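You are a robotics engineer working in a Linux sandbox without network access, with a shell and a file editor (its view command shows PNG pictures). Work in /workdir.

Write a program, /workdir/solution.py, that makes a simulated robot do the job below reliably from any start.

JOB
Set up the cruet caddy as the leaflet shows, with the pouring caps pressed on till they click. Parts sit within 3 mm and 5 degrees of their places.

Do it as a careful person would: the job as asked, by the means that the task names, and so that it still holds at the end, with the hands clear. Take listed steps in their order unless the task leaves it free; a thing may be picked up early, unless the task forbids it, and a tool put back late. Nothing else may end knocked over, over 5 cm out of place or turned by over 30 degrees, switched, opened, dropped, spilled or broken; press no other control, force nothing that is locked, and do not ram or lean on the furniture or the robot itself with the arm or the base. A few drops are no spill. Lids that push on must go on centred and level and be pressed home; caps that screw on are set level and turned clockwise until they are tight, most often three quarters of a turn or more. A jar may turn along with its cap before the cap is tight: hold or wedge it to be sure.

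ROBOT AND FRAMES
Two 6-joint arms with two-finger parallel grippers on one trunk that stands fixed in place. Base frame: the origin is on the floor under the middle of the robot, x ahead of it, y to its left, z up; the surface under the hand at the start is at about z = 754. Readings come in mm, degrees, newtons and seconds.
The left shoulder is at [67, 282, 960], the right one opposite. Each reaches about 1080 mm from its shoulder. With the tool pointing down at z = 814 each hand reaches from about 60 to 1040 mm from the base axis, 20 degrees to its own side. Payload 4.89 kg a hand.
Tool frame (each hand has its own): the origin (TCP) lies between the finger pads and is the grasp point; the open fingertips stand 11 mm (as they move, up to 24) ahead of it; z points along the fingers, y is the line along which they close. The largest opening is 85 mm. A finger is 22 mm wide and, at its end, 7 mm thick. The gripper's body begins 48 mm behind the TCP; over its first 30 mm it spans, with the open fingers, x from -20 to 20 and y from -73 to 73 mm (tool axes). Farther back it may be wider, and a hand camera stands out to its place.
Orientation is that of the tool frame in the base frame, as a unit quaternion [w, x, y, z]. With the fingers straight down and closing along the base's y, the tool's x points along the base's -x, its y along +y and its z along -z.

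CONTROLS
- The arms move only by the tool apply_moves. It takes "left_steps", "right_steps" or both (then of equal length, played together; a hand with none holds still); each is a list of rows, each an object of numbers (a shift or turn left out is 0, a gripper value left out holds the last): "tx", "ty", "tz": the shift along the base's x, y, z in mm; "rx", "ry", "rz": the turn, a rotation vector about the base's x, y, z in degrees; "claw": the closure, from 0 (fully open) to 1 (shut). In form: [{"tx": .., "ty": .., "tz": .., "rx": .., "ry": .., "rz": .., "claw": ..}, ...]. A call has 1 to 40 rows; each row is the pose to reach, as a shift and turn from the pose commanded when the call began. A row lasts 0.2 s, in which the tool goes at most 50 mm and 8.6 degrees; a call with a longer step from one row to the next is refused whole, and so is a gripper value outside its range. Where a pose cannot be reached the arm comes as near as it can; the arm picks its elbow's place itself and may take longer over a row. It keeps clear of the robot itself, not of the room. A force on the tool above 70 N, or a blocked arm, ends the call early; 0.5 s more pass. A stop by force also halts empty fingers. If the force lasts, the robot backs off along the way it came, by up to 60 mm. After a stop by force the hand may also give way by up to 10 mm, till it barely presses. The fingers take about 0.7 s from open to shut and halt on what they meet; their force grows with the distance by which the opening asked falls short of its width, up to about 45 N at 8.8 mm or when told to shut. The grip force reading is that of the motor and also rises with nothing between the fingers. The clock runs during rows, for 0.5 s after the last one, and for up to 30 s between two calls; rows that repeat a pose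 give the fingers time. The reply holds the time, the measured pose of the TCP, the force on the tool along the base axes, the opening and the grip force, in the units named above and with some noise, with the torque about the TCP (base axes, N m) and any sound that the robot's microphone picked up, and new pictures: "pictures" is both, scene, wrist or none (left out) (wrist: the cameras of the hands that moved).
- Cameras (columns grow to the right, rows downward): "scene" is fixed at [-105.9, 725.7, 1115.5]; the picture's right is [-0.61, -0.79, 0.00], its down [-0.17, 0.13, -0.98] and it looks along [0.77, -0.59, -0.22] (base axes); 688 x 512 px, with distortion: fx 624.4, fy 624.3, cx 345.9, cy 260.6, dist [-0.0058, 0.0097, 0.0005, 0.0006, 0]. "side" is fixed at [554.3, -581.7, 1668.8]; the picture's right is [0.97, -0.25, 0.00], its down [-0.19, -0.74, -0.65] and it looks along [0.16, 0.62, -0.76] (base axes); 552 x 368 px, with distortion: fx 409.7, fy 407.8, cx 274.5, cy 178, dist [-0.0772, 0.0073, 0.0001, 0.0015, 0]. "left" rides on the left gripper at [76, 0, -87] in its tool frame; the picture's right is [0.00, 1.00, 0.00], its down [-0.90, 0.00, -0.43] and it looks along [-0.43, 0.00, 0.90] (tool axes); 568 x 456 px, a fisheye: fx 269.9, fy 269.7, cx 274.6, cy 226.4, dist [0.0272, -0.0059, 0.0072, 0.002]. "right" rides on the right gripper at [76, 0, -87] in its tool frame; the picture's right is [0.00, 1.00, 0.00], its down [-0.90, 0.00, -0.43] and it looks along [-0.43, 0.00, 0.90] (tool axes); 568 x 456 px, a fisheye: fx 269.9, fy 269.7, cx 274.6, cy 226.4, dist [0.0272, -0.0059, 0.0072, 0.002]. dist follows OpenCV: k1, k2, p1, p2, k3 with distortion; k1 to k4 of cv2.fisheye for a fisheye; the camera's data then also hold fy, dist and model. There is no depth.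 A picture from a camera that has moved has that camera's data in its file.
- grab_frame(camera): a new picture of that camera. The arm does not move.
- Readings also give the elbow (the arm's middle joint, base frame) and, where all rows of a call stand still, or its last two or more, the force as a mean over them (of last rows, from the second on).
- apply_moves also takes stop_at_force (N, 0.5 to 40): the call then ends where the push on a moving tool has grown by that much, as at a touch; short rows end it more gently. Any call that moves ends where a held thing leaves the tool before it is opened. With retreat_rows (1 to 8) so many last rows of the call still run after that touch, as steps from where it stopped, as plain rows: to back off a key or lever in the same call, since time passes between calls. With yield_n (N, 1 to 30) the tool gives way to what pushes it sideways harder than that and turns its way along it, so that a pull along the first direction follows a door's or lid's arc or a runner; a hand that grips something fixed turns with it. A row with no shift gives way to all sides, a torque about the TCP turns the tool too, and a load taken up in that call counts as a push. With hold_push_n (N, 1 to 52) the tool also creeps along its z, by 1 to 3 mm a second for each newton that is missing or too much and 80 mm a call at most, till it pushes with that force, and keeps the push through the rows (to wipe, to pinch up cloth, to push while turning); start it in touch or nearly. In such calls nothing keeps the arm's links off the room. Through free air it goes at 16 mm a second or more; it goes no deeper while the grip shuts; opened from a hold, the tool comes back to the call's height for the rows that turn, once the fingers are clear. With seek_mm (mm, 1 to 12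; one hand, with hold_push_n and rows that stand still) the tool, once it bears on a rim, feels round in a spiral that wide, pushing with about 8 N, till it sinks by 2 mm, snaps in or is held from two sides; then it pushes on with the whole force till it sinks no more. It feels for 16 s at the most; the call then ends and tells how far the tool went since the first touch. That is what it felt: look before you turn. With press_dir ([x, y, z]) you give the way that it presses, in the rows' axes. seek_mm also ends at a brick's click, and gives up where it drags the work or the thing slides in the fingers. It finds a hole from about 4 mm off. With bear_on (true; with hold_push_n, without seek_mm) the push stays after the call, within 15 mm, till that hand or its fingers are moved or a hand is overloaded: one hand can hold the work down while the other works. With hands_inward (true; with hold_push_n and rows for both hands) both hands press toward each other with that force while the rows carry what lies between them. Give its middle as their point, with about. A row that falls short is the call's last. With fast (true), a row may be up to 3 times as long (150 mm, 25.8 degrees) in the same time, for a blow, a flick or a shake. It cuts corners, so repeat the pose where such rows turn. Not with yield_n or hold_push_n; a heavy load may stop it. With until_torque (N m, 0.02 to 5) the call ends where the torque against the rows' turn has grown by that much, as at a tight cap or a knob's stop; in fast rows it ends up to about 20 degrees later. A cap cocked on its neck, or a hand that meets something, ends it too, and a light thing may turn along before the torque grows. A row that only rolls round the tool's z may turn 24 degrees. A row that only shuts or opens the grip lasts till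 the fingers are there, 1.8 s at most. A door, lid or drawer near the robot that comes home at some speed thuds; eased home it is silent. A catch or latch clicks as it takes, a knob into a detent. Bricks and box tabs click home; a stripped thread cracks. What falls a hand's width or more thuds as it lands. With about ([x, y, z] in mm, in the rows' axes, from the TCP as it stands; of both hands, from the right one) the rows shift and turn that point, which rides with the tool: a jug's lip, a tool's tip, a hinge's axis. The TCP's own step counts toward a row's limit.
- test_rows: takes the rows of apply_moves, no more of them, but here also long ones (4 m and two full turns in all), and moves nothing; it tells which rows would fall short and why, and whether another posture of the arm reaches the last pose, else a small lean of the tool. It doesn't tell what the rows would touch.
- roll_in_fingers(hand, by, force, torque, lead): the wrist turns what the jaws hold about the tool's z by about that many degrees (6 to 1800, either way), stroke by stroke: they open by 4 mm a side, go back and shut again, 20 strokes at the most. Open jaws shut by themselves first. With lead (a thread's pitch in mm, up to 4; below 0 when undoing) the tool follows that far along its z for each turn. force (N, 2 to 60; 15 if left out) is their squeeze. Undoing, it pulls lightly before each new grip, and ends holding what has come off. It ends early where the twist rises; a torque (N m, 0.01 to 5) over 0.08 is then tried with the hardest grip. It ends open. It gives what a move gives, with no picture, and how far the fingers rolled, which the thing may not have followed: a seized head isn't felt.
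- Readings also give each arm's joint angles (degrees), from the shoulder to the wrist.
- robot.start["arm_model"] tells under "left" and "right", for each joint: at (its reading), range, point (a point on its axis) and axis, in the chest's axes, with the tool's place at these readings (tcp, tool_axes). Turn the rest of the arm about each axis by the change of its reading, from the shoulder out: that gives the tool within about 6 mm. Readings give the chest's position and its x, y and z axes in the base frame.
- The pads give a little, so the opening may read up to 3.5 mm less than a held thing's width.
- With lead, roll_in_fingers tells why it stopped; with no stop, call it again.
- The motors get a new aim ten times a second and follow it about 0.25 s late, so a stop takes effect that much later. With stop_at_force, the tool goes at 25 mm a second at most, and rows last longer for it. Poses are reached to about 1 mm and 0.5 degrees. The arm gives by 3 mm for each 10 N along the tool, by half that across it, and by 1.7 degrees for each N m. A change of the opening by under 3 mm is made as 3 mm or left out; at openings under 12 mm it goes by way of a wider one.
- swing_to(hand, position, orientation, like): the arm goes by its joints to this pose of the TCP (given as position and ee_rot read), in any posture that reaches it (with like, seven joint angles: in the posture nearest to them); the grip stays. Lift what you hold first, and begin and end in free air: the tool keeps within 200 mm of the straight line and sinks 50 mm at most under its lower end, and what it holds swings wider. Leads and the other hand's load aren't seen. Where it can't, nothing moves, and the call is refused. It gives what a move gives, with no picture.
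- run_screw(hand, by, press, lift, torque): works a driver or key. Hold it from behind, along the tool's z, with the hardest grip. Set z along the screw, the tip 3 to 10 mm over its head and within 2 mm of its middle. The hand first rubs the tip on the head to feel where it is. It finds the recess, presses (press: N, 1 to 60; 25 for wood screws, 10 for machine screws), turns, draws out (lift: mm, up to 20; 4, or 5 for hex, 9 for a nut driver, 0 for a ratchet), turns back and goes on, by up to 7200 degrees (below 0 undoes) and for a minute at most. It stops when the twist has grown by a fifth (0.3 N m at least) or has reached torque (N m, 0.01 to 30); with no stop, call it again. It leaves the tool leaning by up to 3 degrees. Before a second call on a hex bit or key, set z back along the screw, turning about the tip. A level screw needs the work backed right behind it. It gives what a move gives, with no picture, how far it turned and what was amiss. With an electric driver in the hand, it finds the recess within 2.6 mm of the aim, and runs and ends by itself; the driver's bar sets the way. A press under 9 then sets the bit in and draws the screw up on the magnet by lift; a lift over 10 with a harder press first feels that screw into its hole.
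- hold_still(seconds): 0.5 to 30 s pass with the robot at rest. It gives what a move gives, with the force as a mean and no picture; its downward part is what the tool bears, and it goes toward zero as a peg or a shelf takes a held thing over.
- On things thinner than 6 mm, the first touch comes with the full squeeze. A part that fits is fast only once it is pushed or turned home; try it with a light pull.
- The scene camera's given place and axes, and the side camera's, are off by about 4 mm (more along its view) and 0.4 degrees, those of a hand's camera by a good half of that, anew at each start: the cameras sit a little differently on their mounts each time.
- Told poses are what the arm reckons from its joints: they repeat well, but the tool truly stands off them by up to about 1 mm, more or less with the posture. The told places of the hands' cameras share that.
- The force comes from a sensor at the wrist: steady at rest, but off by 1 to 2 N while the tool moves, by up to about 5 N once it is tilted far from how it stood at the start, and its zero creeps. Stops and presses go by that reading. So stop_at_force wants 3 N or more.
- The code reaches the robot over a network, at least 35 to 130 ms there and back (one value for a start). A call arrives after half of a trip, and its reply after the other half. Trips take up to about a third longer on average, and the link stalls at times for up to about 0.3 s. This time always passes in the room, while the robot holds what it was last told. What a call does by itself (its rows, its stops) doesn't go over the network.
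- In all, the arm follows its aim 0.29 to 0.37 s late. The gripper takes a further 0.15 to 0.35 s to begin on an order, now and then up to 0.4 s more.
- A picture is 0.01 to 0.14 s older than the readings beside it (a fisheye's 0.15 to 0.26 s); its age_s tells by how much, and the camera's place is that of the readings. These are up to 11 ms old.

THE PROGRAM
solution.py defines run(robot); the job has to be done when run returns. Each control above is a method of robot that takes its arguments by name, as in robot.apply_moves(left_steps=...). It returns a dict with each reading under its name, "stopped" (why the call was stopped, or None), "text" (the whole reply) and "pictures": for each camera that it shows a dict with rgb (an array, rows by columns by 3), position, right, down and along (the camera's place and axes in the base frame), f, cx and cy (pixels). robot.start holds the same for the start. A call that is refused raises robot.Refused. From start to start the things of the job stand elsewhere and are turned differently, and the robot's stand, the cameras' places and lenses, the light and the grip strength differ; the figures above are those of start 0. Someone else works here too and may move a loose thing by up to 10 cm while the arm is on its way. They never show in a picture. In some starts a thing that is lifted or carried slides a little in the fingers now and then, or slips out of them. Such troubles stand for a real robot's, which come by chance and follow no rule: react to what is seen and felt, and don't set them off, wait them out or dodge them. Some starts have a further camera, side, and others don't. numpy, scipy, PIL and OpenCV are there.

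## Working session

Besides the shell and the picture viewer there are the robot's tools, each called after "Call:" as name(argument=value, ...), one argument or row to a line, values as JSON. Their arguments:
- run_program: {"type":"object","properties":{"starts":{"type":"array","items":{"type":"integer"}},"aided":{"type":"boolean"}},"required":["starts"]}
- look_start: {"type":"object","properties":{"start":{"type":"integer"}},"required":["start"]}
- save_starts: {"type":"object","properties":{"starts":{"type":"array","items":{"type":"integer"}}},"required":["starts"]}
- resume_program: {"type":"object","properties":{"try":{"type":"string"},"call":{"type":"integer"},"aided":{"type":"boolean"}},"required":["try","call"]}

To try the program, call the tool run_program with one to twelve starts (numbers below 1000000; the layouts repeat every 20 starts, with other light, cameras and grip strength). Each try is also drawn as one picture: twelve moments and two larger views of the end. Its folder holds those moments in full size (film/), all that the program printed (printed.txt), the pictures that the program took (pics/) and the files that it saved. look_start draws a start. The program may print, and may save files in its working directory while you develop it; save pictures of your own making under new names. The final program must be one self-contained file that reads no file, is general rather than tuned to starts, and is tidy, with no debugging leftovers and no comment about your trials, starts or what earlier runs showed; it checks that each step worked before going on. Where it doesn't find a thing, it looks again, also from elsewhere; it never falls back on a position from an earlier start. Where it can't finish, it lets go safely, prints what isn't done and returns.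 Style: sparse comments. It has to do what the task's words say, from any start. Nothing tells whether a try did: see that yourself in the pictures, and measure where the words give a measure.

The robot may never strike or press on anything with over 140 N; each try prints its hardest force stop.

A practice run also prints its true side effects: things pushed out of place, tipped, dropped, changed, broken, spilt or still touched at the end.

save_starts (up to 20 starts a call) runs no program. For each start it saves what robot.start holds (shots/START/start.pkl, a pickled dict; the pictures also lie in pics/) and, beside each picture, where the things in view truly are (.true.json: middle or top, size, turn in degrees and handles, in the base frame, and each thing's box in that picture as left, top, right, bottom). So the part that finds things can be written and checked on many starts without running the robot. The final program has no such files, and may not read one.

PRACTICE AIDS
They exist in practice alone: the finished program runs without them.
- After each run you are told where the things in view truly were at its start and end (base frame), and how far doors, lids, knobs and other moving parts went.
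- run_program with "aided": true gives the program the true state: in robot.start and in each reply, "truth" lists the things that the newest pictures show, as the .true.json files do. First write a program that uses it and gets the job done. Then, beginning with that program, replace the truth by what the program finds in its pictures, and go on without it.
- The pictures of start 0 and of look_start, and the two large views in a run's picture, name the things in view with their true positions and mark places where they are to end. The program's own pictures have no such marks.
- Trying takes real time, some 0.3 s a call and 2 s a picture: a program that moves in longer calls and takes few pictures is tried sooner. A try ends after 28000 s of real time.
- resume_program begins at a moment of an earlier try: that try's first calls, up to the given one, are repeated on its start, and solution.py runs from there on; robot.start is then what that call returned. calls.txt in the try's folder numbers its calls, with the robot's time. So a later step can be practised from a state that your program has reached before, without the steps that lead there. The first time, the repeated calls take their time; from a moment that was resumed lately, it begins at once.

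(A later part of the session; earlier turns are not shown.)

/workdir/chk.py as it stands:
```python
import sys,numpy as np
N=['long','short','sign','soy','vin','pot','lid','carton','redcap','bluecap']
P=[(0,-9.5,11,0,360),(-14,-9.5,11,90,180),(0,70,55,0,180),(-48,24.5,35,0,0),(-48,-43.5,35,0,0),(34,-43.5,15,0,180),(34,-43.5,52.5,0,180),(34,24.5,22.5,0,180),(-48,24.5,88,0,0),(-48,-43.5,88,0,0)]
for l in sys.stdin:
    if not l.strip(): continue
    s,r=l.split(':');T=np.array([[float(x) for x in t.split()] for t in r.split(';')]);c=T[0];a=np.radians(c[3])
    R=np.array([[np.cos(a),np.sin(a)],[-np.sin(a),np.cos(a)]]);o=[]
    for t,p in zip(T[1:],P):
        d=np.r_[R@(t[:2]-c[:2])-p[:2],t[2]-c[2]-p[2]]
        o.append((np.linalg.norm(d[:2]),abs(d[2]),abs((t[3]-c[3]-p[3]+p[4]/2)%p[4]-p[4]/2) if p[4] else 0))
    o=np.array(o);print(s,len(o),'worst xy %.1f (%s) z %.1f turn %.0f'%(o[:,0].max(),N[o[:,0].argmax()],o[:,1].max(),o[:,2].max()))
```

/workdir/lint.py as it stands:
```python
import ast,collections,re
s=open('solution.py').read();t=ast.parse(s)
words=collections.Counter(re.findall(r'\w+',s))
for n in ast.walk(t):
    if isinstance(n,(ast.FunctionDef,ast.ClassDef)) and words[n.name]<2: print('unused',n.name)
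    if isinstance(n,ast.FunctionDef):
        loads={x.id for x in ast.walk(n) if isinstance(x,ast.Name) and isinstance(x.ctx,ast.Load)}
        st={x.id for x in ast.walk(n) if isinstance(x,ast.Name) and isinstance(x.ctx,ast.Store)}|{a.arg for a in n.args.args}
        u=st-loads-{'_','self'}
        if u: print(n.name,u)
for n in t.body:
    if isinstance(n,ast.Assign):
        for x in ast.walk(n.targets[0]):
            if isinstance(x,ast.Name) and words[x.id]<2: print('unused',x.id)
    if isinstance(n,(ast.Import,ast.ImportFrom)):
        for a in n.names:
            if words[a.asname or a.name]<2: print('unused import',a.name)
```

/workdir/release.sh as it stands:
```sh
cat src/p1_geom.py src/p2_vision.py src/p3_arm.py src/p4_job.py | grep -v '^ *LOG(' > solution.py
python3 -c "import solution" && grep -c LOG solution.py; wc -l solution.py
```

View /workdir/v/a.png

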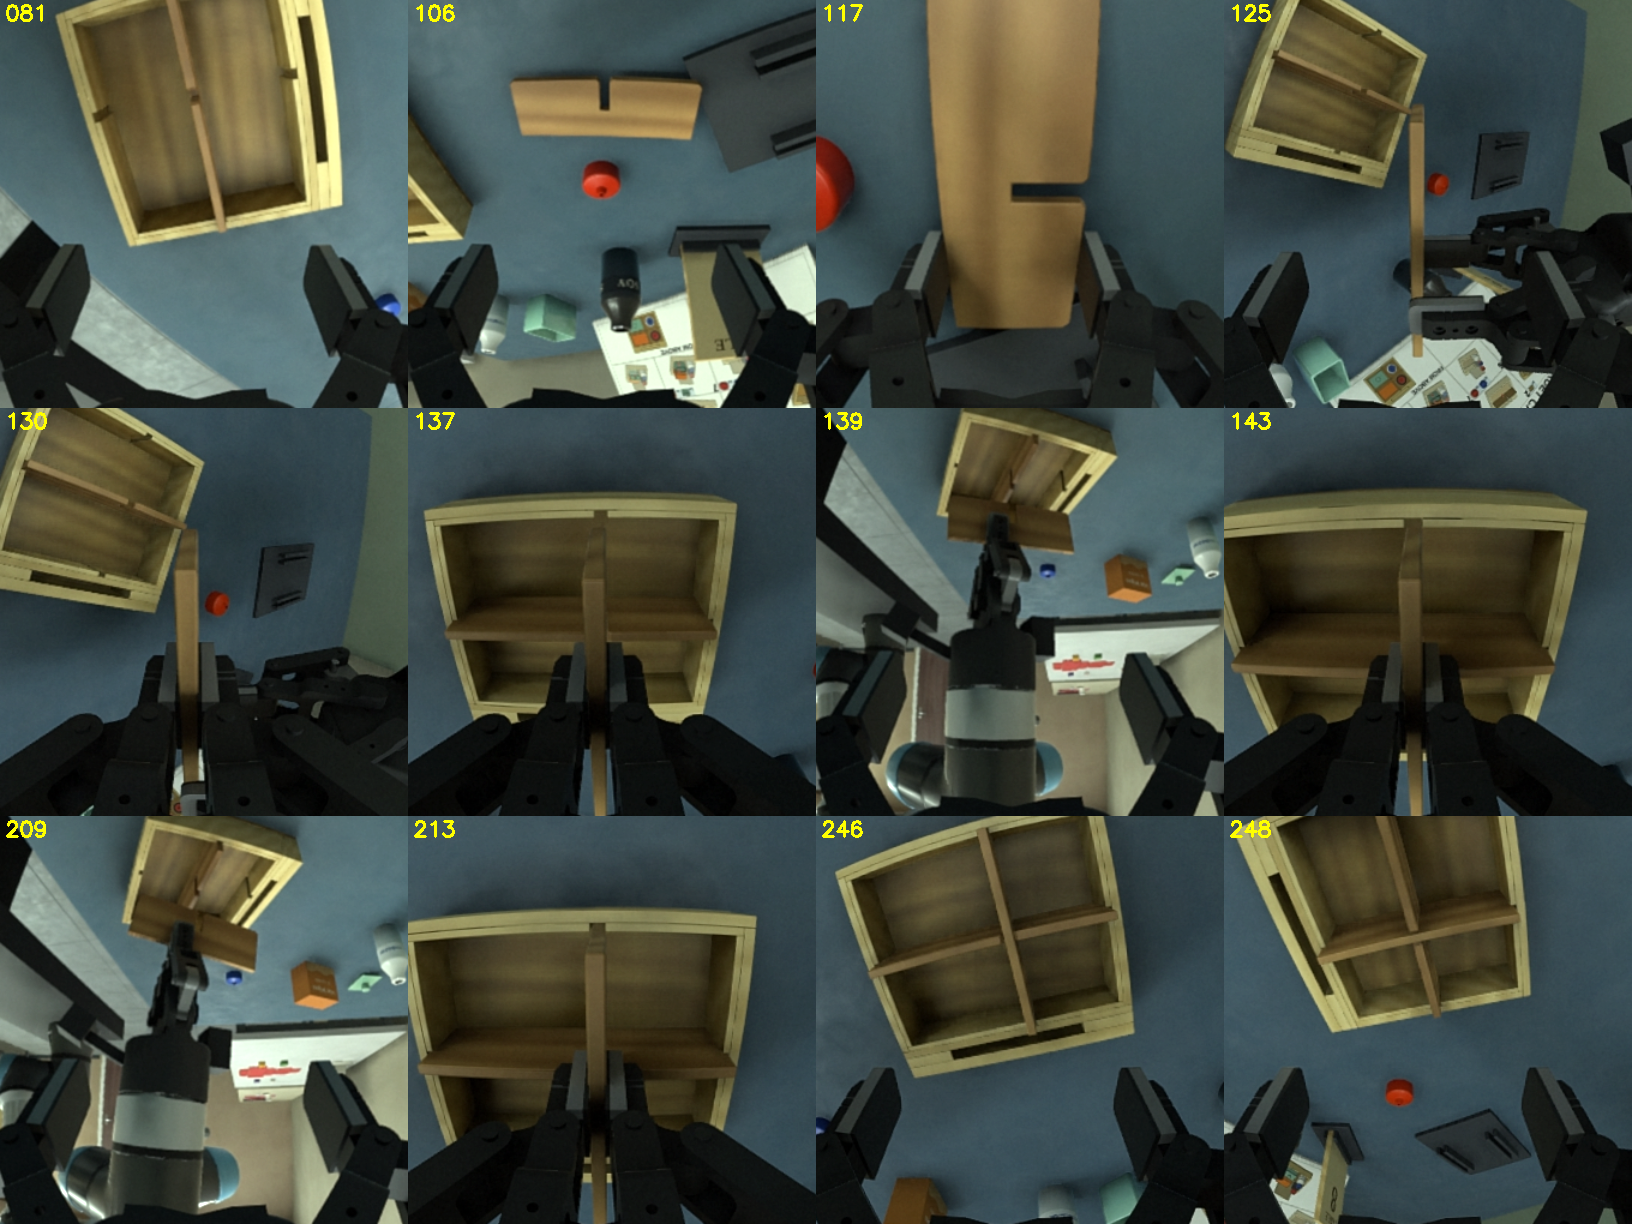

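```bash
cd /workdir && sh release.sh; python3 lint.py; awk 'length>120' solution.py; cp solution.py release_040.py; cp -r src src_v40; diff release_037.py solution.py
```

```text
0
1855 solution.py
1128c1128
<         return name in self.placed and self.seated(name, 4.0 if PARTS[name].shape in PLATES else 2.4, 4.0)
---
>         return name in self.placed and self.seated(name, 4.0 if PARTS[name].shape in PLATES else 2.4, 3.0)
1628c1628
<         """Looks how far the load has sunk and swung in the jaws, and keeps that if it is at least so much."""
---
>         """Looks how far the load has sunk, swung and spun in the jaws, and keeps that if it is at least so much."""
1634,1635c1634,1635
<         guesses = {(sunk, swing): load.at(pivot @ frame(z=-sunk, ry=swing) @ inv(pivot) @ load.pose)
<                    for sunk, swing in slides
---
>         guesses = {(sunk, swing, spin): load.at(pivot @ frame(z=-sunk, ry=swing, rz=spin) @ inv(pivot) @ load.pose)
>                    for sunk, swing, spin in slides
1641c1641
<         if max(scores.values()) > POSSIBLE and np.hypot(norm(motion[:3, 3]), 3 * turn_of(motion)[1]) > least:
---
>         if max(scores.values()) > POSSIBLE and norm(np.r_[motion[:3, 3], turn_of(motion) * (0, 3, 1.5)]) > least:
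1645c1645
<             slide = frame(motion[0, 3], 0, motion[2, 3], ry=turn_of(motion)[1])
---
>             slide = frame(motion[0, 3], 0, motion[2, 3], 0, *turn_of(motion)[1:])
1654,1655c1654,1656
<             slides = [(sunk, 0) for sunk in range(-3, int(arm.grasp.headroom) - 9, 3)]
<             self.follow_slide(arm, load, view.tool, view, slides, (0.03, 0.03, 6, 0.01, swing, 0.01), 1.7)
---
>             spin, spins = (3, range(-12, 13, 4)) if arm.held.shape is LID else (0.01, [0])  # its knob is round
>             slides = itertools.product(range(-3, int(arm.grasp.headroom) - 9, 3), [0], spins)
>             self.follow_slide(arm, load, view.tool, view, slides, (0.03, 0.03, 6, 0.01, swing, spin), 1.7)
1668c1669
<             slides = itertools.product(range(-21, 37, 3), range(-15, 16, 5))
---
>             slides = itertools.product(range(-21, 37, 3), range(-15, 16, 5), [0])
1738,1741c1739,1743
<                     # Centred in the caddy, the lid draws the pot along.
<                     shift = (self.goal(part.host) - self.things[part.host].pose)[:3, 3] * (1, 1, 0)
<                     arm.go(moved(arm.pose, shift + 0.5 * UP))
<                     goal = moved(goal, shift)
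---
>                     # Set straight in the caddy, the lid draws the pot along.
>                     straight = nearest_twin(LID, self.goal(part.host) @ part.place, goal)
>                     shift, turn = (straight - goal)[:3, 3] * (1, 1, 0), yaw_of(straight @ inv(goal)) * UP
>                     arm.go(moved(arm.pose, shift + 0.5 * UP, turn))
>                     goal = moved(goal, shift, turn)
1796c1798,1799
<         if (mouth or self.tries[name] < 4) and part.play > 2 and not self.seated(name, 1.6, 2.5):
---
>         base = part.host if part.shape is LID else name
>         if (mouth or self.tries[name] < 4) and PARTS[base].play > 2 and not self.seated(base, 1.6, 2.0):
```

Call:
run_program(
  starts=[235,236,237,238,239,240,241,242,243,244,245,246],
)

```text
start 235: the program ran to its end; ended at 850 s after 352 calls; force stops 0; side effects: none; picture: runs/040_start235/film.png
truly, at the start (base frame, mm): cruet caddy middle [666.0, 139.0, 775.0], turned 88.0 degrees; long divider middle [637.0, 386.0, 786.0], turned -61.0 degrees; short divider middle [564.0, 345.0, 786.0], turned -61.0 degrees; number sign middle [752.0, 435.0, 830.0], turned -98.0 degrees; soy cruet middle [519.0, -42.0, 802.0], turned 156.0 degrees; vinegar cruet middle [863.0, -48.0, 802.0], turned 50.0 degrees; chilli pot middle [472.0, -237.0, 782.0], turned 48.0 degrees; chilli pot lid middle [716.0, -102.0, 767.0], turned -69.0 degrees; wipes carton middle [904.0, -124.0, 790.0], turned -169.0 degrees; pouring cap middle [721.0, -274.0, 765.0], turned -31.0 degrees; pouring cap middle [766.0, -389.0, 765.0], turned -46.0 degrees; divider rest middle [601.0, 365.0, 763.0], turned -61.0 degrees
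truly, at the end (base frame, mm): cruet caddy middle [666.0, 139.0, 775.0], turned 88.0 degrees; long divider middle [676.0, 138.0, 786.0], turned 88.0 degrees; short divider middle [675.0, 124.0, 786.0], turned -2.0 degrees; number sign middle [596.0, 141.0, 830.0], turned 88.0 degrees; soy cruet middle [639.0, 91.0, 810.0], turned -175.0 degrees; vinegar cruet middle [708.0, 89.0, 810.0], turned 3.0 degrees; chilli pot middle [711.0, 171.0, 790.0], turned 88.0 degrees; chilli pot lid middle [711.0, 171.0, 828.0], turned -92.0 degrees; wipes carton middle [643.0, 174.0, 798.0], turned 88.0 degrees; pouring cap middle [639.0, 91.0, 863.0], turned -25.0 degrees; pouring cap middle [708.0, 89.0, 863.0], turned -3.0 degrees; divider rest middle [601.0, 365.0, 763.0], turned -61.0 degrees
Trying again: the red cap is not where it was
The caddy is set up.

start 236: the program ran to its end; ended at 788 s after 322 calls; force stops 0; side effects: none; picture: runs/040_start236/film.png
truly, at the start (base frame, mm): cruet caddy middle [558.0, 23.0, 772.0], turned 99.0 degrees; long divider middle [635.0, 316.0, 783.0], turned -83.0 degrees; short divider middle [551.0, 306.0, 783.0], turned -83.0 degrees; number sign middle [727.0, 226.0, 827.0], turned -72.0 degrees; soy cruet middle [728.0, -37.0, 799.0], turned -46.0 degrees; vinegar cruet middle [631.0, -156.0, 799.0], turned -1.0 degrees; chilli pot middle [517.0, -298.0, 779.0], turned -151.0 degrees; chilli pot lid middle [840.0, -236.0, 763.0], turned 4.0 degrees; wipes carton middle [702.0, -424.0, 786.0], turned 41.0 degrees; pouring cap middle [617.0, -320.0, 762.0], turned 45.0 degrees; pouring cap middle [722.0, -297.0, 762.0], turned -92.0 degrees; divider rest middle [593.0, 311.0, 760.0], turned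 -83.0 degrees; sign rest middle [727.0, 226.0, 760.0], turned -72.0 degrees
truly, at the end (base frame, mm): cruet caddy middle [558.0, 23.0, 772.0], turned 99.0 degrees; long divider middle [567.0, 25.0, 783.0], turned 99.0 degrees; short divider middle [569.0, 11.0, 783.0], turned 9.0 degrees; number sign middle [489.0, 13.0, 827.0], turned -81.0 degrees; soy cruet middle [541.0, -27.0, 807.0], turned -52.0 degrees; vinegar cruet middle [608.0, -17.0, 807.0], turned -7.0 degrees; chilli pot middle [595.0, 63.0, 787.0], turned -81.0 degrees; chilli pot lid middle [595.0, 63.0, 824.0], turned -83.0 degrees; wipes carton middle [529.0, 52.0, 794.0], turned -81.0 degrees; pouring cap middle [541.0, -27.0, 860.0], turned 55.0 degrees; pouring cap middle [608.0, -17.0, 860.0], turned -98.0 degrees; divider rest middle [593.0, 311.0, 760.0], turned -83.0 degrees
The caddy is set up.

start 237: the program ran to its end; ended at 762 s after 331 calls; force stops 0; side effects: none; picture: runs/040_start237/film.png
truly, at the start (base frame, mm): cruet caddy middle [742.0, 184.0, 779.0], turned -84.0 degrees; long divider middle [580.0, 438.0, 790.0], turned -79.0 degrees; short divider middle [497.0, 422.0, 790.0], turned -79.0 degrees; number sign middle [746.0, 433.0, 834.0], turned -116.0 degrees; soy cruet middle [537.0, 113.0, 806.0], turned 61.0 degrees; vinegar cruet middle [716.0, -138.0, 806.0], turned -33.0 degrees; chilli pot middle [673.0, -368.0, 786.0], turned 26.0 degrees; chilli pot lid middle [730.0, -268.0, 770.0], turned 157.0 degrees; wipes carton middle [610.0, -154.0, 793.0], turned -125.0 degrees; pouring cap middle [772.0, 39.0, 769.0], turned 160.0 degrees; pouring cap middle [514.0, -1.0, 769.0], turned 41.0 degrees; divider rest middle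 [538.0, 430.0, 767.0], turned -79.0 degrees; sign rest middle [746.0, 433.0, 767.0], turned -116.0 degrees
truly, at the end (base frame, mm): cruet caddy middle [742.0, 184.0, 779.0], turned -84.0 degrees; long divider middle [733.0, 183.0, 790.0], turned -84.0 degrees; short divider middle [731.0, 197.0, 790.0], turned -174.0 degrees; number sign middle [812.0, 192.0, 834.0], turned 96.0 degrees; soy cruet middle [762.0, 234.0, 814.0], turned 83.0 degrees; vinegar cruet middle [693.0, 227.0, 814.0], turned -12.0 degrees; chilli pot middle [702.0, 145.0, 794.0], turned 96.0 degrees; chilli pot lid middle [702.0, 146.0, 831.0], turned 95.0 degrees; wipes carton middle [769.0, 153.0, 801.0], turned -83.0 degrees; pouring cap middle [762.0, 234.0, 867.0], turned -147.0 degrees; pouring cap middle [693.0, 227.0, 867.0], turned 62.0 degrees; divider rest middle [538.0, 430.0, 767.0], turned -79.0 degrees
The caddy is set up.

start 238: the program ran to its end; ended at 847 s after 347 calls; force stops 0; side effects: none; picture: runs/040_start238/film.png
truly, at the start (base frame, mm): cruet caddy middle [659.0, 65.0, 766.0], turned -171.0 degrees; long divider middle [651.0, 344.0, 777.0], turned -112.0 degrees; short divider middle [572.0, 375.0, 777.0], turned -112.0 degrees; number sign middle [811.0, 326.0, 821.0], turned -107.0 degrees; soy cruet middle [732.0, -125.0, 793.0], turned -5.0 degrees; vinegar cruet middle [804.0, -245.0, 793.0], turned 47.0 degrees; chilli pot middle [489.0, -227.0, 773.0], turned 142.0 degrees; chilli pot lid middle [801.0, -362.0, 758.0], turned 15.0 degrees; wipes carton middle [610.0, -363.0, 781.0], turned 142.0 degrees; pouring cap middle [834.0, 182.0, 756.0], turned -49.0 degrees; pouring cap middle [510.0, -20.0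, 756.0], turned 50.0 degrees; divider rest middle [612.0, 359.0, 754.0], turned -112.0 degrees; sign rest middle [811.0, 326.0, 754.0], turned -107.0 degrees
truly, at the end (base frame, mm): cruet caddy middle [659.0, 65.0, 766.0], turned -171.0 degrees; long divider middle [657.0, 74.0, 777.0], turned -171.0 degrees; short divider middle [671.0, 76.0, 777.0], turned 98.0 degrees; number sign middle [670.0, -4.0, 821.0], turned -171.0 degrees; soy cruet middle [710.0, 48.0, 801.0], turned -101.0 degrees; vinegar cruet middle [700.0, 115.0, 801.0], turned 70.0 degrees; chilli pot middle [618.0, 104.0, 781.0], turned -172.0 degrees; chilli pot lid middle [619.0, 103.0, 819.0], turned 9.0 degrees; wipes carton middle [629.0, 36.0, 789.0], turned 9.0 degrees; pouring cap middle [710.0, 48.0, 854.0], turned -115.0 degrees; pouring cap middle [700.0, 115.0, 854.0], turned 59.0 degrees; divider rest middle [612.0, 359.0, 754.0], turned -112.0 degrees
Trying again: the wipes carton is not where it was
The caddy is set up.

start 239: the program ran to its end; ended at 944 s after 392 calls; force stops 0; side effects: none; picture: runs/040_start239/film.png
truly, at the start (base frame, mm): cruet caddy middle [570.0, 42.0, 765.0], turned 171.0 degrees; long divider middle [616.0, 287.0, 776.0], turned -67.0 degrees; short divider middle [539.0, 254.0, 776.0], turned -67.0 degrees; number sign middle [749.0, 303.0, 820.0], turned -92.0 degrees; soy cruet middle [775.0, 150.0, 792.0], turned -98.0 degrees; vinegar cruet middle [646.0, -219.0, 792.0], turned 75.0 degrees; chilli pot middle [480.0, -296.0, 772.0], turned -107.0 degrees; chilli pot lid middle [707.0, -115.0, 757.0], turned 158.0 degrees; wipes carton middle [828.0, -237.0, 780.0], turned -165.0 degrees;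 pouring cap middle [714.0, 38.0, 755.0], turned 105.0 degrees; pouring cap middle [564.0, -180.0, 755.0], turned 19.0 degrees; divider rest middle [577.0, 271.0, 753.0], turned -67.0 degrees; sign rest middle [749.0, 303.0, 753.0], turned -92.0 degrees; leaflet middle [995.0, 102.0, 875.0], turned -89.0 degrees
truly, at the end (base frame, mm): cruet caddy middle [570.0, 41.0, 765.0], turned 171.0 degrees; long divider middle [572.0, 51.0, 776.0], turned 171.0 degrees; short divider middle [586.0, 49.0, 776.0], turned -99.0 degrees; number sign middle [560.0, -28.0, 820.0], turned 171.0 degrees; soy cruet middle [613.0, 10.0, 800.0], turned -178.0 degrees; vinegar cruet middle [625.0, 77.0, 800.0], turned 112.0 degrees; chilli pot middle [544.0, 89.0, 780.0], turned 171.0 degrees; chilli pot lid middle [543.0, 90.0, 818.0], turned 172.0 degrees; wipes carton middle [533.0, 23.0, 788.0], turned 171.0 degrees; pouring cap middle [613.0, 10.0, 853.0], turned 6.0 degrees; pouring cap middle [625.0, 77.0, 853.0], turned 45.0 degrees; divider rest middle [577.0, 271.0, 753.0], turned -67.0 degrees
The caddy is set up.

start 240: the program ran to its end; ended at 865 s after 361 calls; force stops 0; side effects: none; picture: runs/040_start240/film.png
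truly, at the start (base frame, mm): cruet caddy middle [622.0, 186.0, 777.0], turned 62.0 degrees; long divider middle [647.0, 460.0, 788.0], turned -84.0 degrees; short divider middle [563.0, 451.0, 788.0], turned -84.0 degrees; number sign middle [767.0, 474.0, 832.0], turned -71.0 degrees; soy cruet middle [846.0, 209.0, 804.0], turned -68.0 degrees; vinegar cruet middle [747.0, 11.0, 804.0], turned -30.0 degrees; chilli pot middle [971.0, -257.0, 784.0], turned 49.0 degrees; chilli pot lid middle [867.0, 57.0, 768.0], turned 9.0 degrees; wipes carton middle [708.0, -252.0, 791.0], turned -101.0 degrees; pouring cap middle [565.0, -111.0, 767.0], turned -179.0 degrees; pouring cap middle [736.0, -88.0, 767.0], turned -58.0 degrees; divider rest middle [605.0, 455.0, 765.0], turned -84.0 degrees; sign rest middle [767.0, 474.0, 765.0], turned -71.0 degrees
truly, at the end (base frame, mm): cruet caddy middle [622.0, 186.0, 777.0], turned 62.0 degrees; long divider middle [631.0, 182.0, 788.0], turned 62.0 degrees; short divider middle [624.0, 170.0, 788.0], turned 152.0 degrees; number sign middle [560.0, 219.0, 832.0], turned 62.0 degrees; soy cruet middle [579.0, 156.0, 812.0], turned -96.0 degrees; vinegar cruet middle [638.0, 124.0, 812.0], turned -28.0 degrees; chilli pot middle [677.0, 196.0, 792.0], turned -117.0 degrees; chilli pot lid middle [676.0, 197.0, 829.0], turned 62.0 degrees; wipes carton middle [617.0, 228.0, 799.0], turned 62.0 degrees; pouring cap middle [579.0, 156.0, 865.0], turned -177.0 degrees; pouring cap middle [638.0, 124.0, 865.0], turned -41.0 degrees; divider rest middle [605.0, 455.0, 765.0], turned -84.0 degrees
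The caddy is set up.

start 241: the program ran to its end; ended at 910 s after 389 calls; force stops 0; side effects: none; picture: runs/040_start241/film.png
truly, at the start (base frame, mm): cruet caddy middle [618.0, 56.0, 767.0], turned -115.0 degrees; long divider middle [737.0, 297.0, 778.0], turned -115.0 degrees; short divider middle [661.0, 332.0, 778.0], turned -115.0 degrees; number sign middle [894.0, 279.0, 822.0], turned -106.0 degrees; soy cruet middle [756.0, -121.0, 794.0], turned -124.0 degrees; vinegar cruet middle [590.0, -149.0, 794.0], turned -18.0 degrees; chilli pot middle [831.0, -2.0, 774.0], turned -41.0 degrees; chilli pot lid middle [748.0, -392.0, 759.0], turned -163.0 degrees; wipes carton middle [909.0, -315.0, 782.0], turned 32.0 degrees; pouring cap middle [600.0, -248.0, 757.0], turned -121.0 degrees; pouring cap middle [737.0, -236.0, 757.0], turned -59.0 degrees; divider rest middle [699.0, 314.0, 755.0], turned -115.0 degrees
truly, at the end (base frame, mm): cruet caddy middle [618.0, 56.0, 767.0], turned -115.0 degrees; long divider middle [609.0, 60.0, 778.0], turned -115.0 degrees; short divider middle [615.0, 73.0, 779.0], turned 155.0 degrees; number sign middle [681.0, 26.0, 823.0], turned -115.0 degrees; soy cruet middle [661.0, 90.0, 802.0], turned -164.0 degrees; vinegar cruet middle [600.0, 117.0, 802.0], turned 3.0 degrees; chilli pot middle [563.0, 43.0, 782.0], turned 65.0 degrees; chilli pot lid middle [564.0, 44.0, 820.0], turned -115.0 degrees; wipes carton middle [625.0, 15.0, 790.0], turned 65.0 degrees; pouring cap middle [661.0, 90.0, 855.0], turned -146.0 degrees; pouring cap middle [600.0, 117.0, 855.0], turned -24.0 degrees
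The caddy is set up.

start 242: the program ran to its end; ended at 1339 s after 508 calls; force stops 0; side effects: none; picture: runs/040_start242/film.png
truly, at the start (base frame, mm): cruet caddy middle [619.0, 149.0, 763.0], turned -3.0 degrees; long divider middle [648.0, 359.0, 774.0], turned -111.0 degrees; short divider middle [570.0, 389.0, 774.0], turned -111.0 degrees; number sign middle [763.0, 420.0, 818.0], turned -75.0 degrees; soy cruet middle [473.0, -238.0, 790.0], turned -166.0 degrees; vinegar cruet middle [440.0, 55.0, 790.0], turned 166.0 degrees; chilli pot middle [847.0, -2.0, 770.0], turned -10.0 degrees; chilli pot lid middle [709.0, -348.0, 754.0], turned 43.0 degrees; wipes carton middle [755.0, -178.0, 777.0], turned 89.0 degrees; pouring cap middle [976.0, -189.0, 753.0], turned 122.0 degrees; pouring cap middle [618.0, -56.0, 753.0], turned 157.0 degrees; divider rest middle [609.0, 374.0, 751.0], turned -111.0 degrees; sign rest middle [763.0, 420.0, 751.0], turned -75.0 degrees
truly, at the end (base frame, mm): cruet caddy middle [619.0, 149.0, 763.0], turned -3.0 degrees; long divider middle [618.0, 139.0, 774.0], turned -3.0 degrees; short divider middle [605.0, 140.0, 774.0], turned 87.0 degrees; number sign middle [622.0, 218.0, 818.0], turned -3.0 degrees; soy cruet middle [573.0, 175.0, 798.0], turned -78.0 degrees; vinegar cruet middle [568.0, 108.0, 798.0], turned 178.0 degrees; chilli pot middle [651.0, 103.0, 778.0], turned 177.0 degrees; chilli pot lid middle [651.0, 103.0, 815.0], turned 176.0 degrees; wipes carton middle [654.0, 171.0, 785.0], turned 177.0 degrees; pouring cap middle [573.0, 175.0, 851.0], turned 133.0 degrees; pouring cap middle [568.0, 108.0, 851.0], turned 169.0 degrees; divider rest middle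 [609.0, 373.0, 751.0], turned -111.0 degrees
Trying again: the left arm fell short: stopped in row 4 (left hand): the held thing left the tool; the commanded pose is now the measured one
Trying again: the left arm fell short: stopped in row 5 (left hand): the held thing left the tool; the commanded pose is now the measured one
Trying again: the right arm fell short: stopped in row 5 (right hand): the held thing left the tool; the commanded pose is now the measured one
Trying again: the right arm fell short: stopped in row 8 (right hand): the held thing left the tool; the commanded pose is now the measured one
The caddy is set up.

start 243: the program ran to its end; ended at 819 s after 351 calls; force stops 0; side effects: none; picture: runs/040_start243/film.png
truly, at the start (base frame, mm): cruet caddy middle [529.0, 5.0, 766.0], turned -71.0 degrees; long divider middle [539.0, 306.0, 777.0], turned -71.0 degrees; short divider middle [460.0, 279.0, 777.0], turned -71.0 degrees; number sign middle [720.0, 402.0, 821.0], turned -89.0 degrees; soy cruet middle [648.0, -153.0, 793.0], turned -81.0 degrees; vinegar cruet middle [720.0, -187.0, 793.0], turned -174.0 degrees; chilli pot middle [718.0, -399.0, 773.0], turned -49.0 degrees; chilli pot lid middle [840.0, -220.0, 758.0], turned -109.0 degrees; wipes carton middle [809.0, -106.0, 781.0], turned 171.0 degrees; pouring cap middle [636.0, -307.0, 756.0], turned -78.0 degrees; pouring cap middle [783.0, 39.0, 756.0], turned -87.0 degrees; divider rest middle [499.0, 292.0, 754.0], turned -71.0 degrees; sign rest middle [720.0, 402.0, 754.0], turned -89.0 degrees
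truly, at the end (base frame, mm): cruet caddy middle [529.0, 5.0, 766.0], turned -71.0 degrees; long divider middle [520.0, 2.0, 777.0], turned -71.0 degrees; short divider middle [515.0, 16.0, 777.0], turned -161.0 degrees; number sign middle [595.0, 29.0, 821.0], turned 109.0 degrees; soy cruet middle [536.0, 60.0, 801.0], turned -80.0 degrees; vinegar cruet middle [473.0, 36.0, 801.0], turned -159.0 degrees; chilli pot middle [499.0, -42.0, 781.0], turned -71.0 degrees; chilli pot lid middle [498.0, -41.0, 819.0], turned -71.0 degrees; wipes carton middle [563.0, -19.0, 789.0], turned 109.0 degrees; pouring cap middle [536.0, 60.0, 854.0], turned -58.0 degrees; pouring cap middle [473.0, 36.0, 854.0], turned -98.0 degrees; divider rest middle [500.0, 293.0, 754.0], turned -71.0 degrees
The caddy is set up.

start 244: the program ran to its end; ended at 783 s after 330 calls; force stops 0; side effects: none; picture: runs/040_start244/film.png
truly, at the start (base frame, mm): cruet caddy middle [492.0, 70.0, 773.0], turned -117.0 degrees; long divider middle [711.0, 446.0, 784.0], turned -97.0 degrees; short divider middle [627.0, 456.0, 784.0], turned -97.0 degrees; number sign middle [834.0, 295.0, 828.0], turned -127.0 degrees; soy cruet middle [790.0, 175.0, 800.0], turned 91.0 degrees; vinegar cruet middle [792.0, -92.0, 800.0], turned 95.0 degrees; chilli pot middle [860.0, -17.0, 780.0], turned -179.0 degrees; chilli pot lid middle [818.0, -294.0, 764.0], turned 79.0 degrees; wipes carton middle [682.0, -239.0, 787.0], turned 148.0 degrees; pouring cap middle [655.0, 249.0, 763.0], turned 114.0 degrees; pouring cap middle [517.0, -243.0, 763.0], turned 95.0 degrees; divider rest middle [669.0, 451.0, 761.0], turned -97.0 degrees; sign rest middle [834.0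, 295.0, 761.0], turned -127.0 degrees
truly, at the end (base frame, mm): cruet caddy middle [492.0, 70.0, 773.0], turned -117.0 degrees; long divider middle [484.0, 74.0, 784.0], turned -116.0 degrees; short divider middle [490.0, 87.0, 784.0], turned 154.0 degrees; number sign middle [555.0, 38.0, 828.0], turned -117.0 degrees; soy cruet middle [536.0, 102.0, 808.0], turned 79.0 degrees; vinegar cruet middle [475.0, 131.0, 808.0], turned 128.0 degrees; chilli pot middle [438.0, 58.0, 788.0], turned -117.0 degrees; chilli pot lid middle [438.0, 58.0, 825.0], turned 63.0 degrees; wipes carton middle [499.0, 28.0, 795.0], turned 63.0 degrees; pouring cap middle [536.0, 102.0, 861.0], turned 87.0 degrees; pouring cap middle [475.0, 131.0, 861.0], turned 113.0 degrees; divider rest middle [669.0, 451.0, 761.0], turned -97.0 degrees
The caddy is set up.

start 245: the program ran to its end; ended at 991 s after 391 calls; force stops 0; side effects: none; picture: runs/040_start245/film.png
truly, at the start (base frame, mm): cruet caddy middle [618.0, 66.0, 765.0], turned 85.0 degrees; long divider middle [787.0, 296.0, 776.0], turned -105.0 degrees; short divider middle [706.0, 318.0, 776.0], turned -105.0 degrees; number sign middle [899.0, 246.0, 820.0], turned -99.0 degrees; soy cruet middle [846.0, 123.0, 792.0], turned 28.0 degrees; vinegar cruet middle [791.0, -187.0, 792.0], turned -82.0 degrees; chilli pot middle [844.0, -17.0, 772.0], turned 63.0 degrees; chilli pot lid middle [667.0, -318.0, 757.0], turned -153.0 degrees; wipes carton middle [603.0, -142.0, 780.0], turned -47.0 degrees; pouring cap middle [733.0, -108.0, 755.0], turned -113.0 degrees; pouring cap middle [1069.0, -248.0, 755.0], turned 102.0 degrees; divider rest middle [746.0, 307.0, 753.0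], turned -105.0 degrees; sign rest middle [899.0, 246.0, 753.0], turned -99.0 degrees
truly, at the end (base frame, mm): cruet caddy middle [618.0, 66.0, 765.0], turned 85.0 degrees; long divider middle [628.0, 65.0, 776.0], turned 85.0 degrees; short divider middle [627.0, 50.0, 776.0], turned 174.0 degrees; number sign middle [549.0, 72.0, 820.0], turned 85.0 degrees; soy cruet middle [589.0, 21.0, 800.0], turned 22.0 degrees; vinegar cruet middle [657.0, 13.0, 800.0], turned -72.0 degrees; chilli pot middle [663.0, 95.0, 780.0], turned -96.0 degrees; chilli pot lid middle [664.0, 95.0, 818.0], turned -96.0 degrees; wipes carton middle [598.0, 101.0, 788.0], turned 84.0 degrees; pouring cap middle [589.0, 21.0, 853.0], turned -133.0 degrees; pouring cap middle [657.0, 13.0, 853.0], turned 127.0 degrees
Trying again: the left arm fell short: stopped in row 5 (left hand): the held thing left the tool; the commanded pose is now the measured one
The caddy is set up.

start 246: the program ran to its end; ended at 805 s after 345 calls; force stops 0; side effects: none; picture: runs/040_start246/film.png
truly, at the start (base frame, mm): cruet caddy middle [585.0, 10.0, 768.0], turned -3.0 degrees; long divider middle [639.0, 340.0, 779.0], turned -58.0 degrees; short divider middle [567.0, 296.0, 779.0], turned -58.0 degrees; number sign middle [799.0, 358.0, 823.0], turned -57.0 degrees; soy cruet middle [744.0, -64.0, 795.0], turned -101.0 degrees; vinegar cruet middle [987.0, -213.0, 795.0], turned 158.0 degrees; chilli pot middle [777.0, -316.0, 775.0], turned -64.0 degrees; chilli pot lid middle [635.0, -281.0, 760.0], turned -166.0 degrees; wipes carton middle [624.0, -398.0, 783.0], turned -127.0 degrees; pouring cap middle [842.0, -5.0, 758.0], turned -74.0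 degrees; pouring cap middle [777.0, 32.0, 758.0], turned 166.0 degrees; divider rest middle [603.0, 318.0, 756.0], turned -58.0 degrees; sign rest middle [799.0, 358.0, 756.0], turned -57.0 degrees; leaflet middle [987.0, 158.0, 878.0], turned -86.0 degrees
truly, at the end (base frame, mm): cruet caddy middle [585.0, 10.0, 768.0], turned -3.0 degrees; long divider middle [584.0, 1.0, 779.0], turned -3.0 degrees; short divider middle [570.0, 2.0, 779.0], turned -93.0 degrees; number sign middle [588.0, 80.0, 823.0], turned -3.0 degrees; soy cruet middle [538.0, 37.0, 803.0], turned -29.0 degrees; vinegar cruet middle [534.0, -31.0, 803.0], turned 170.0 degrees; chilli pot middle [617.0, -35.0, 783.0], turned -3.0 degrees; chilli pot lid middle [617.0, -35.0, 821.0], turned 177.0 degrees; wipes carton middle [620.0, 33.0, 791.0], turned -3.0 degrees; pouring cap middle [538.0, 37.0, 856.0], turned -32.0 degrees; pouring cap middle [534.0, -31.0, 856.0], turned 148.0 degrees; divider rest middle [603.0, 318.0, 756.0], turned -58.0 degrees
The caddy is set up.
```

```bash
cd /workdir && python3 chk.py <<E
235: 666 139 775 88; 676 138 786 88; 675 124 786 -2; 596 141 830 88; 639 91 810 -175; 708 89 810 3; 711 171 790 88; 711 171 828 -92; 643 174 798 88; 639 91 863 -25; 708 89 863 -3
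236: 558 23 772 99; 567 25 783 99; 569 11 783 9; 489 13 827 -81; 541 -27 807 -52; 608 -17 807 -7; 595 63 787 -81; 595 63 824 -83; 529 52 794 -81; 541 -27 860 55; 608 -17 860 -98
237: 742 184 779 -84; 733 183 790 -84; 731 197 790 -174; 812 192 834 96; 762 234 814 83; 693 227 814 -12; 702 145 794 96; 702 146 831 95; 769 153 801 -83; 762 234 867 -147; 693 227 867 62
238: 659 65 766 -171; 657 74 777 -171; 671 76 777 98; 670 -4 821 -171; 710 48 801 -101; 700 115 801 70; 618 104 781 -172; 619 103 819 9; 629 36 789 9; 710 48 854 -115; 700 115 854 59
239: 570 41 765 171; 572 51 776 171; 586 49 776 -99; 560 -28 820 171; 613 10 800 -178; 625 77 800 112; 544 89 780 171; 543 90 818 172; 533 23 788 171; 613 10 853 6; 625 77 853 45
240: 622 186 777 62; 631 182 788 62; 624 170 788 152; 560 219 832 62; 579 156 812 -96; 638 124 812 -28; 677 196 792 -117; 676 197 829 62; 617 228 799 62; 579 156 865 -177; 638 124 865 -41
241: 618 56 767 -115; 609 60 778 -115; 615 73 779 155; 681 26 823 -115; 661 90 802 -164; 600 117 802 3; 563 43 782 65; 564 44 820 -115; 625 15 790 65; 661 90 855 -146; 600 117 855 -24
242: 619 149 763 -3; 618 139 774 -3; 605 140 774 87; 622 218 818 -3; 573 175 798 -78; 568 108 798 178; 651 103 778 177; 651 103 815 176; 654 171 785 177; 573 175 851 133; 568 108 851 169
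243: 529 5 766 -71; 520 2 777 -71; 515 16 777 -161; 595 29 821 109; 536 60 801 -80; 473 36 801 -159; 499 -42 781 -71; 498 -41 819 -71; 563 -19 789 109; 536 60 854 -58; 473 36 854 -98
244: 492 70 773 -117; 484 74 784 -116; 490 87 784 154; 555 38 828 -117; 536 102 808 79; 475 131 808 128; 438 58 788 -117; 438 58 825 63; 499 28 795 63; 536 102 861 87; 475 131 861 113
245: 618 66 765 85; 628 65 776 85; 627 50 776 174; 549 72 820 85; 589 21 800 22; 657 13 800 -72; 663 95 780 -96; 664 95 818 -96; 598 101 788 84; 589 21 853 -133; 657 13 853 127
246: 585 10 768 -3; 584 1 779 -3; 570 2 779 -93; 588 80 823 -3; 538 37 803 -29; 534 -31 803 170; 617 -35 783 -3; 617 -35 821 177; 620 33 791 -3; 538 37 856 -32; 534 -31 856 148
E
```

```text
235 10 worst xy 1.2 (soy) z 0.5 turn 0
236 10 worst xy 1.3 (soy) z 0.5 turn 2
237 10 worst xy 1.0 (carton) z 0.5 turn 1
238 10 worst xy 1.5 (pot) z 0.5 turn 1
239 10 worst xy 1.1 (short) z 0.5 turn 1
240 10 worst xy 1.5 (soy) z 0.5 turn 1
241 10 worst xy 1.4 (vin) z 1.0 turn 0
242 10 worst xy 1.2 (soy) z 0.5 turn 1
243 10 worst xy 1.7 (soy) z 0.5 turn 0
244 10 worst xy 1.5 (vin) z 0.5 turn 1
245 10 worst xy 1.8 (carton) z 0.5 turn 1
246 10 worst xy 0.9 (short) z 0.5 turn 0
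```

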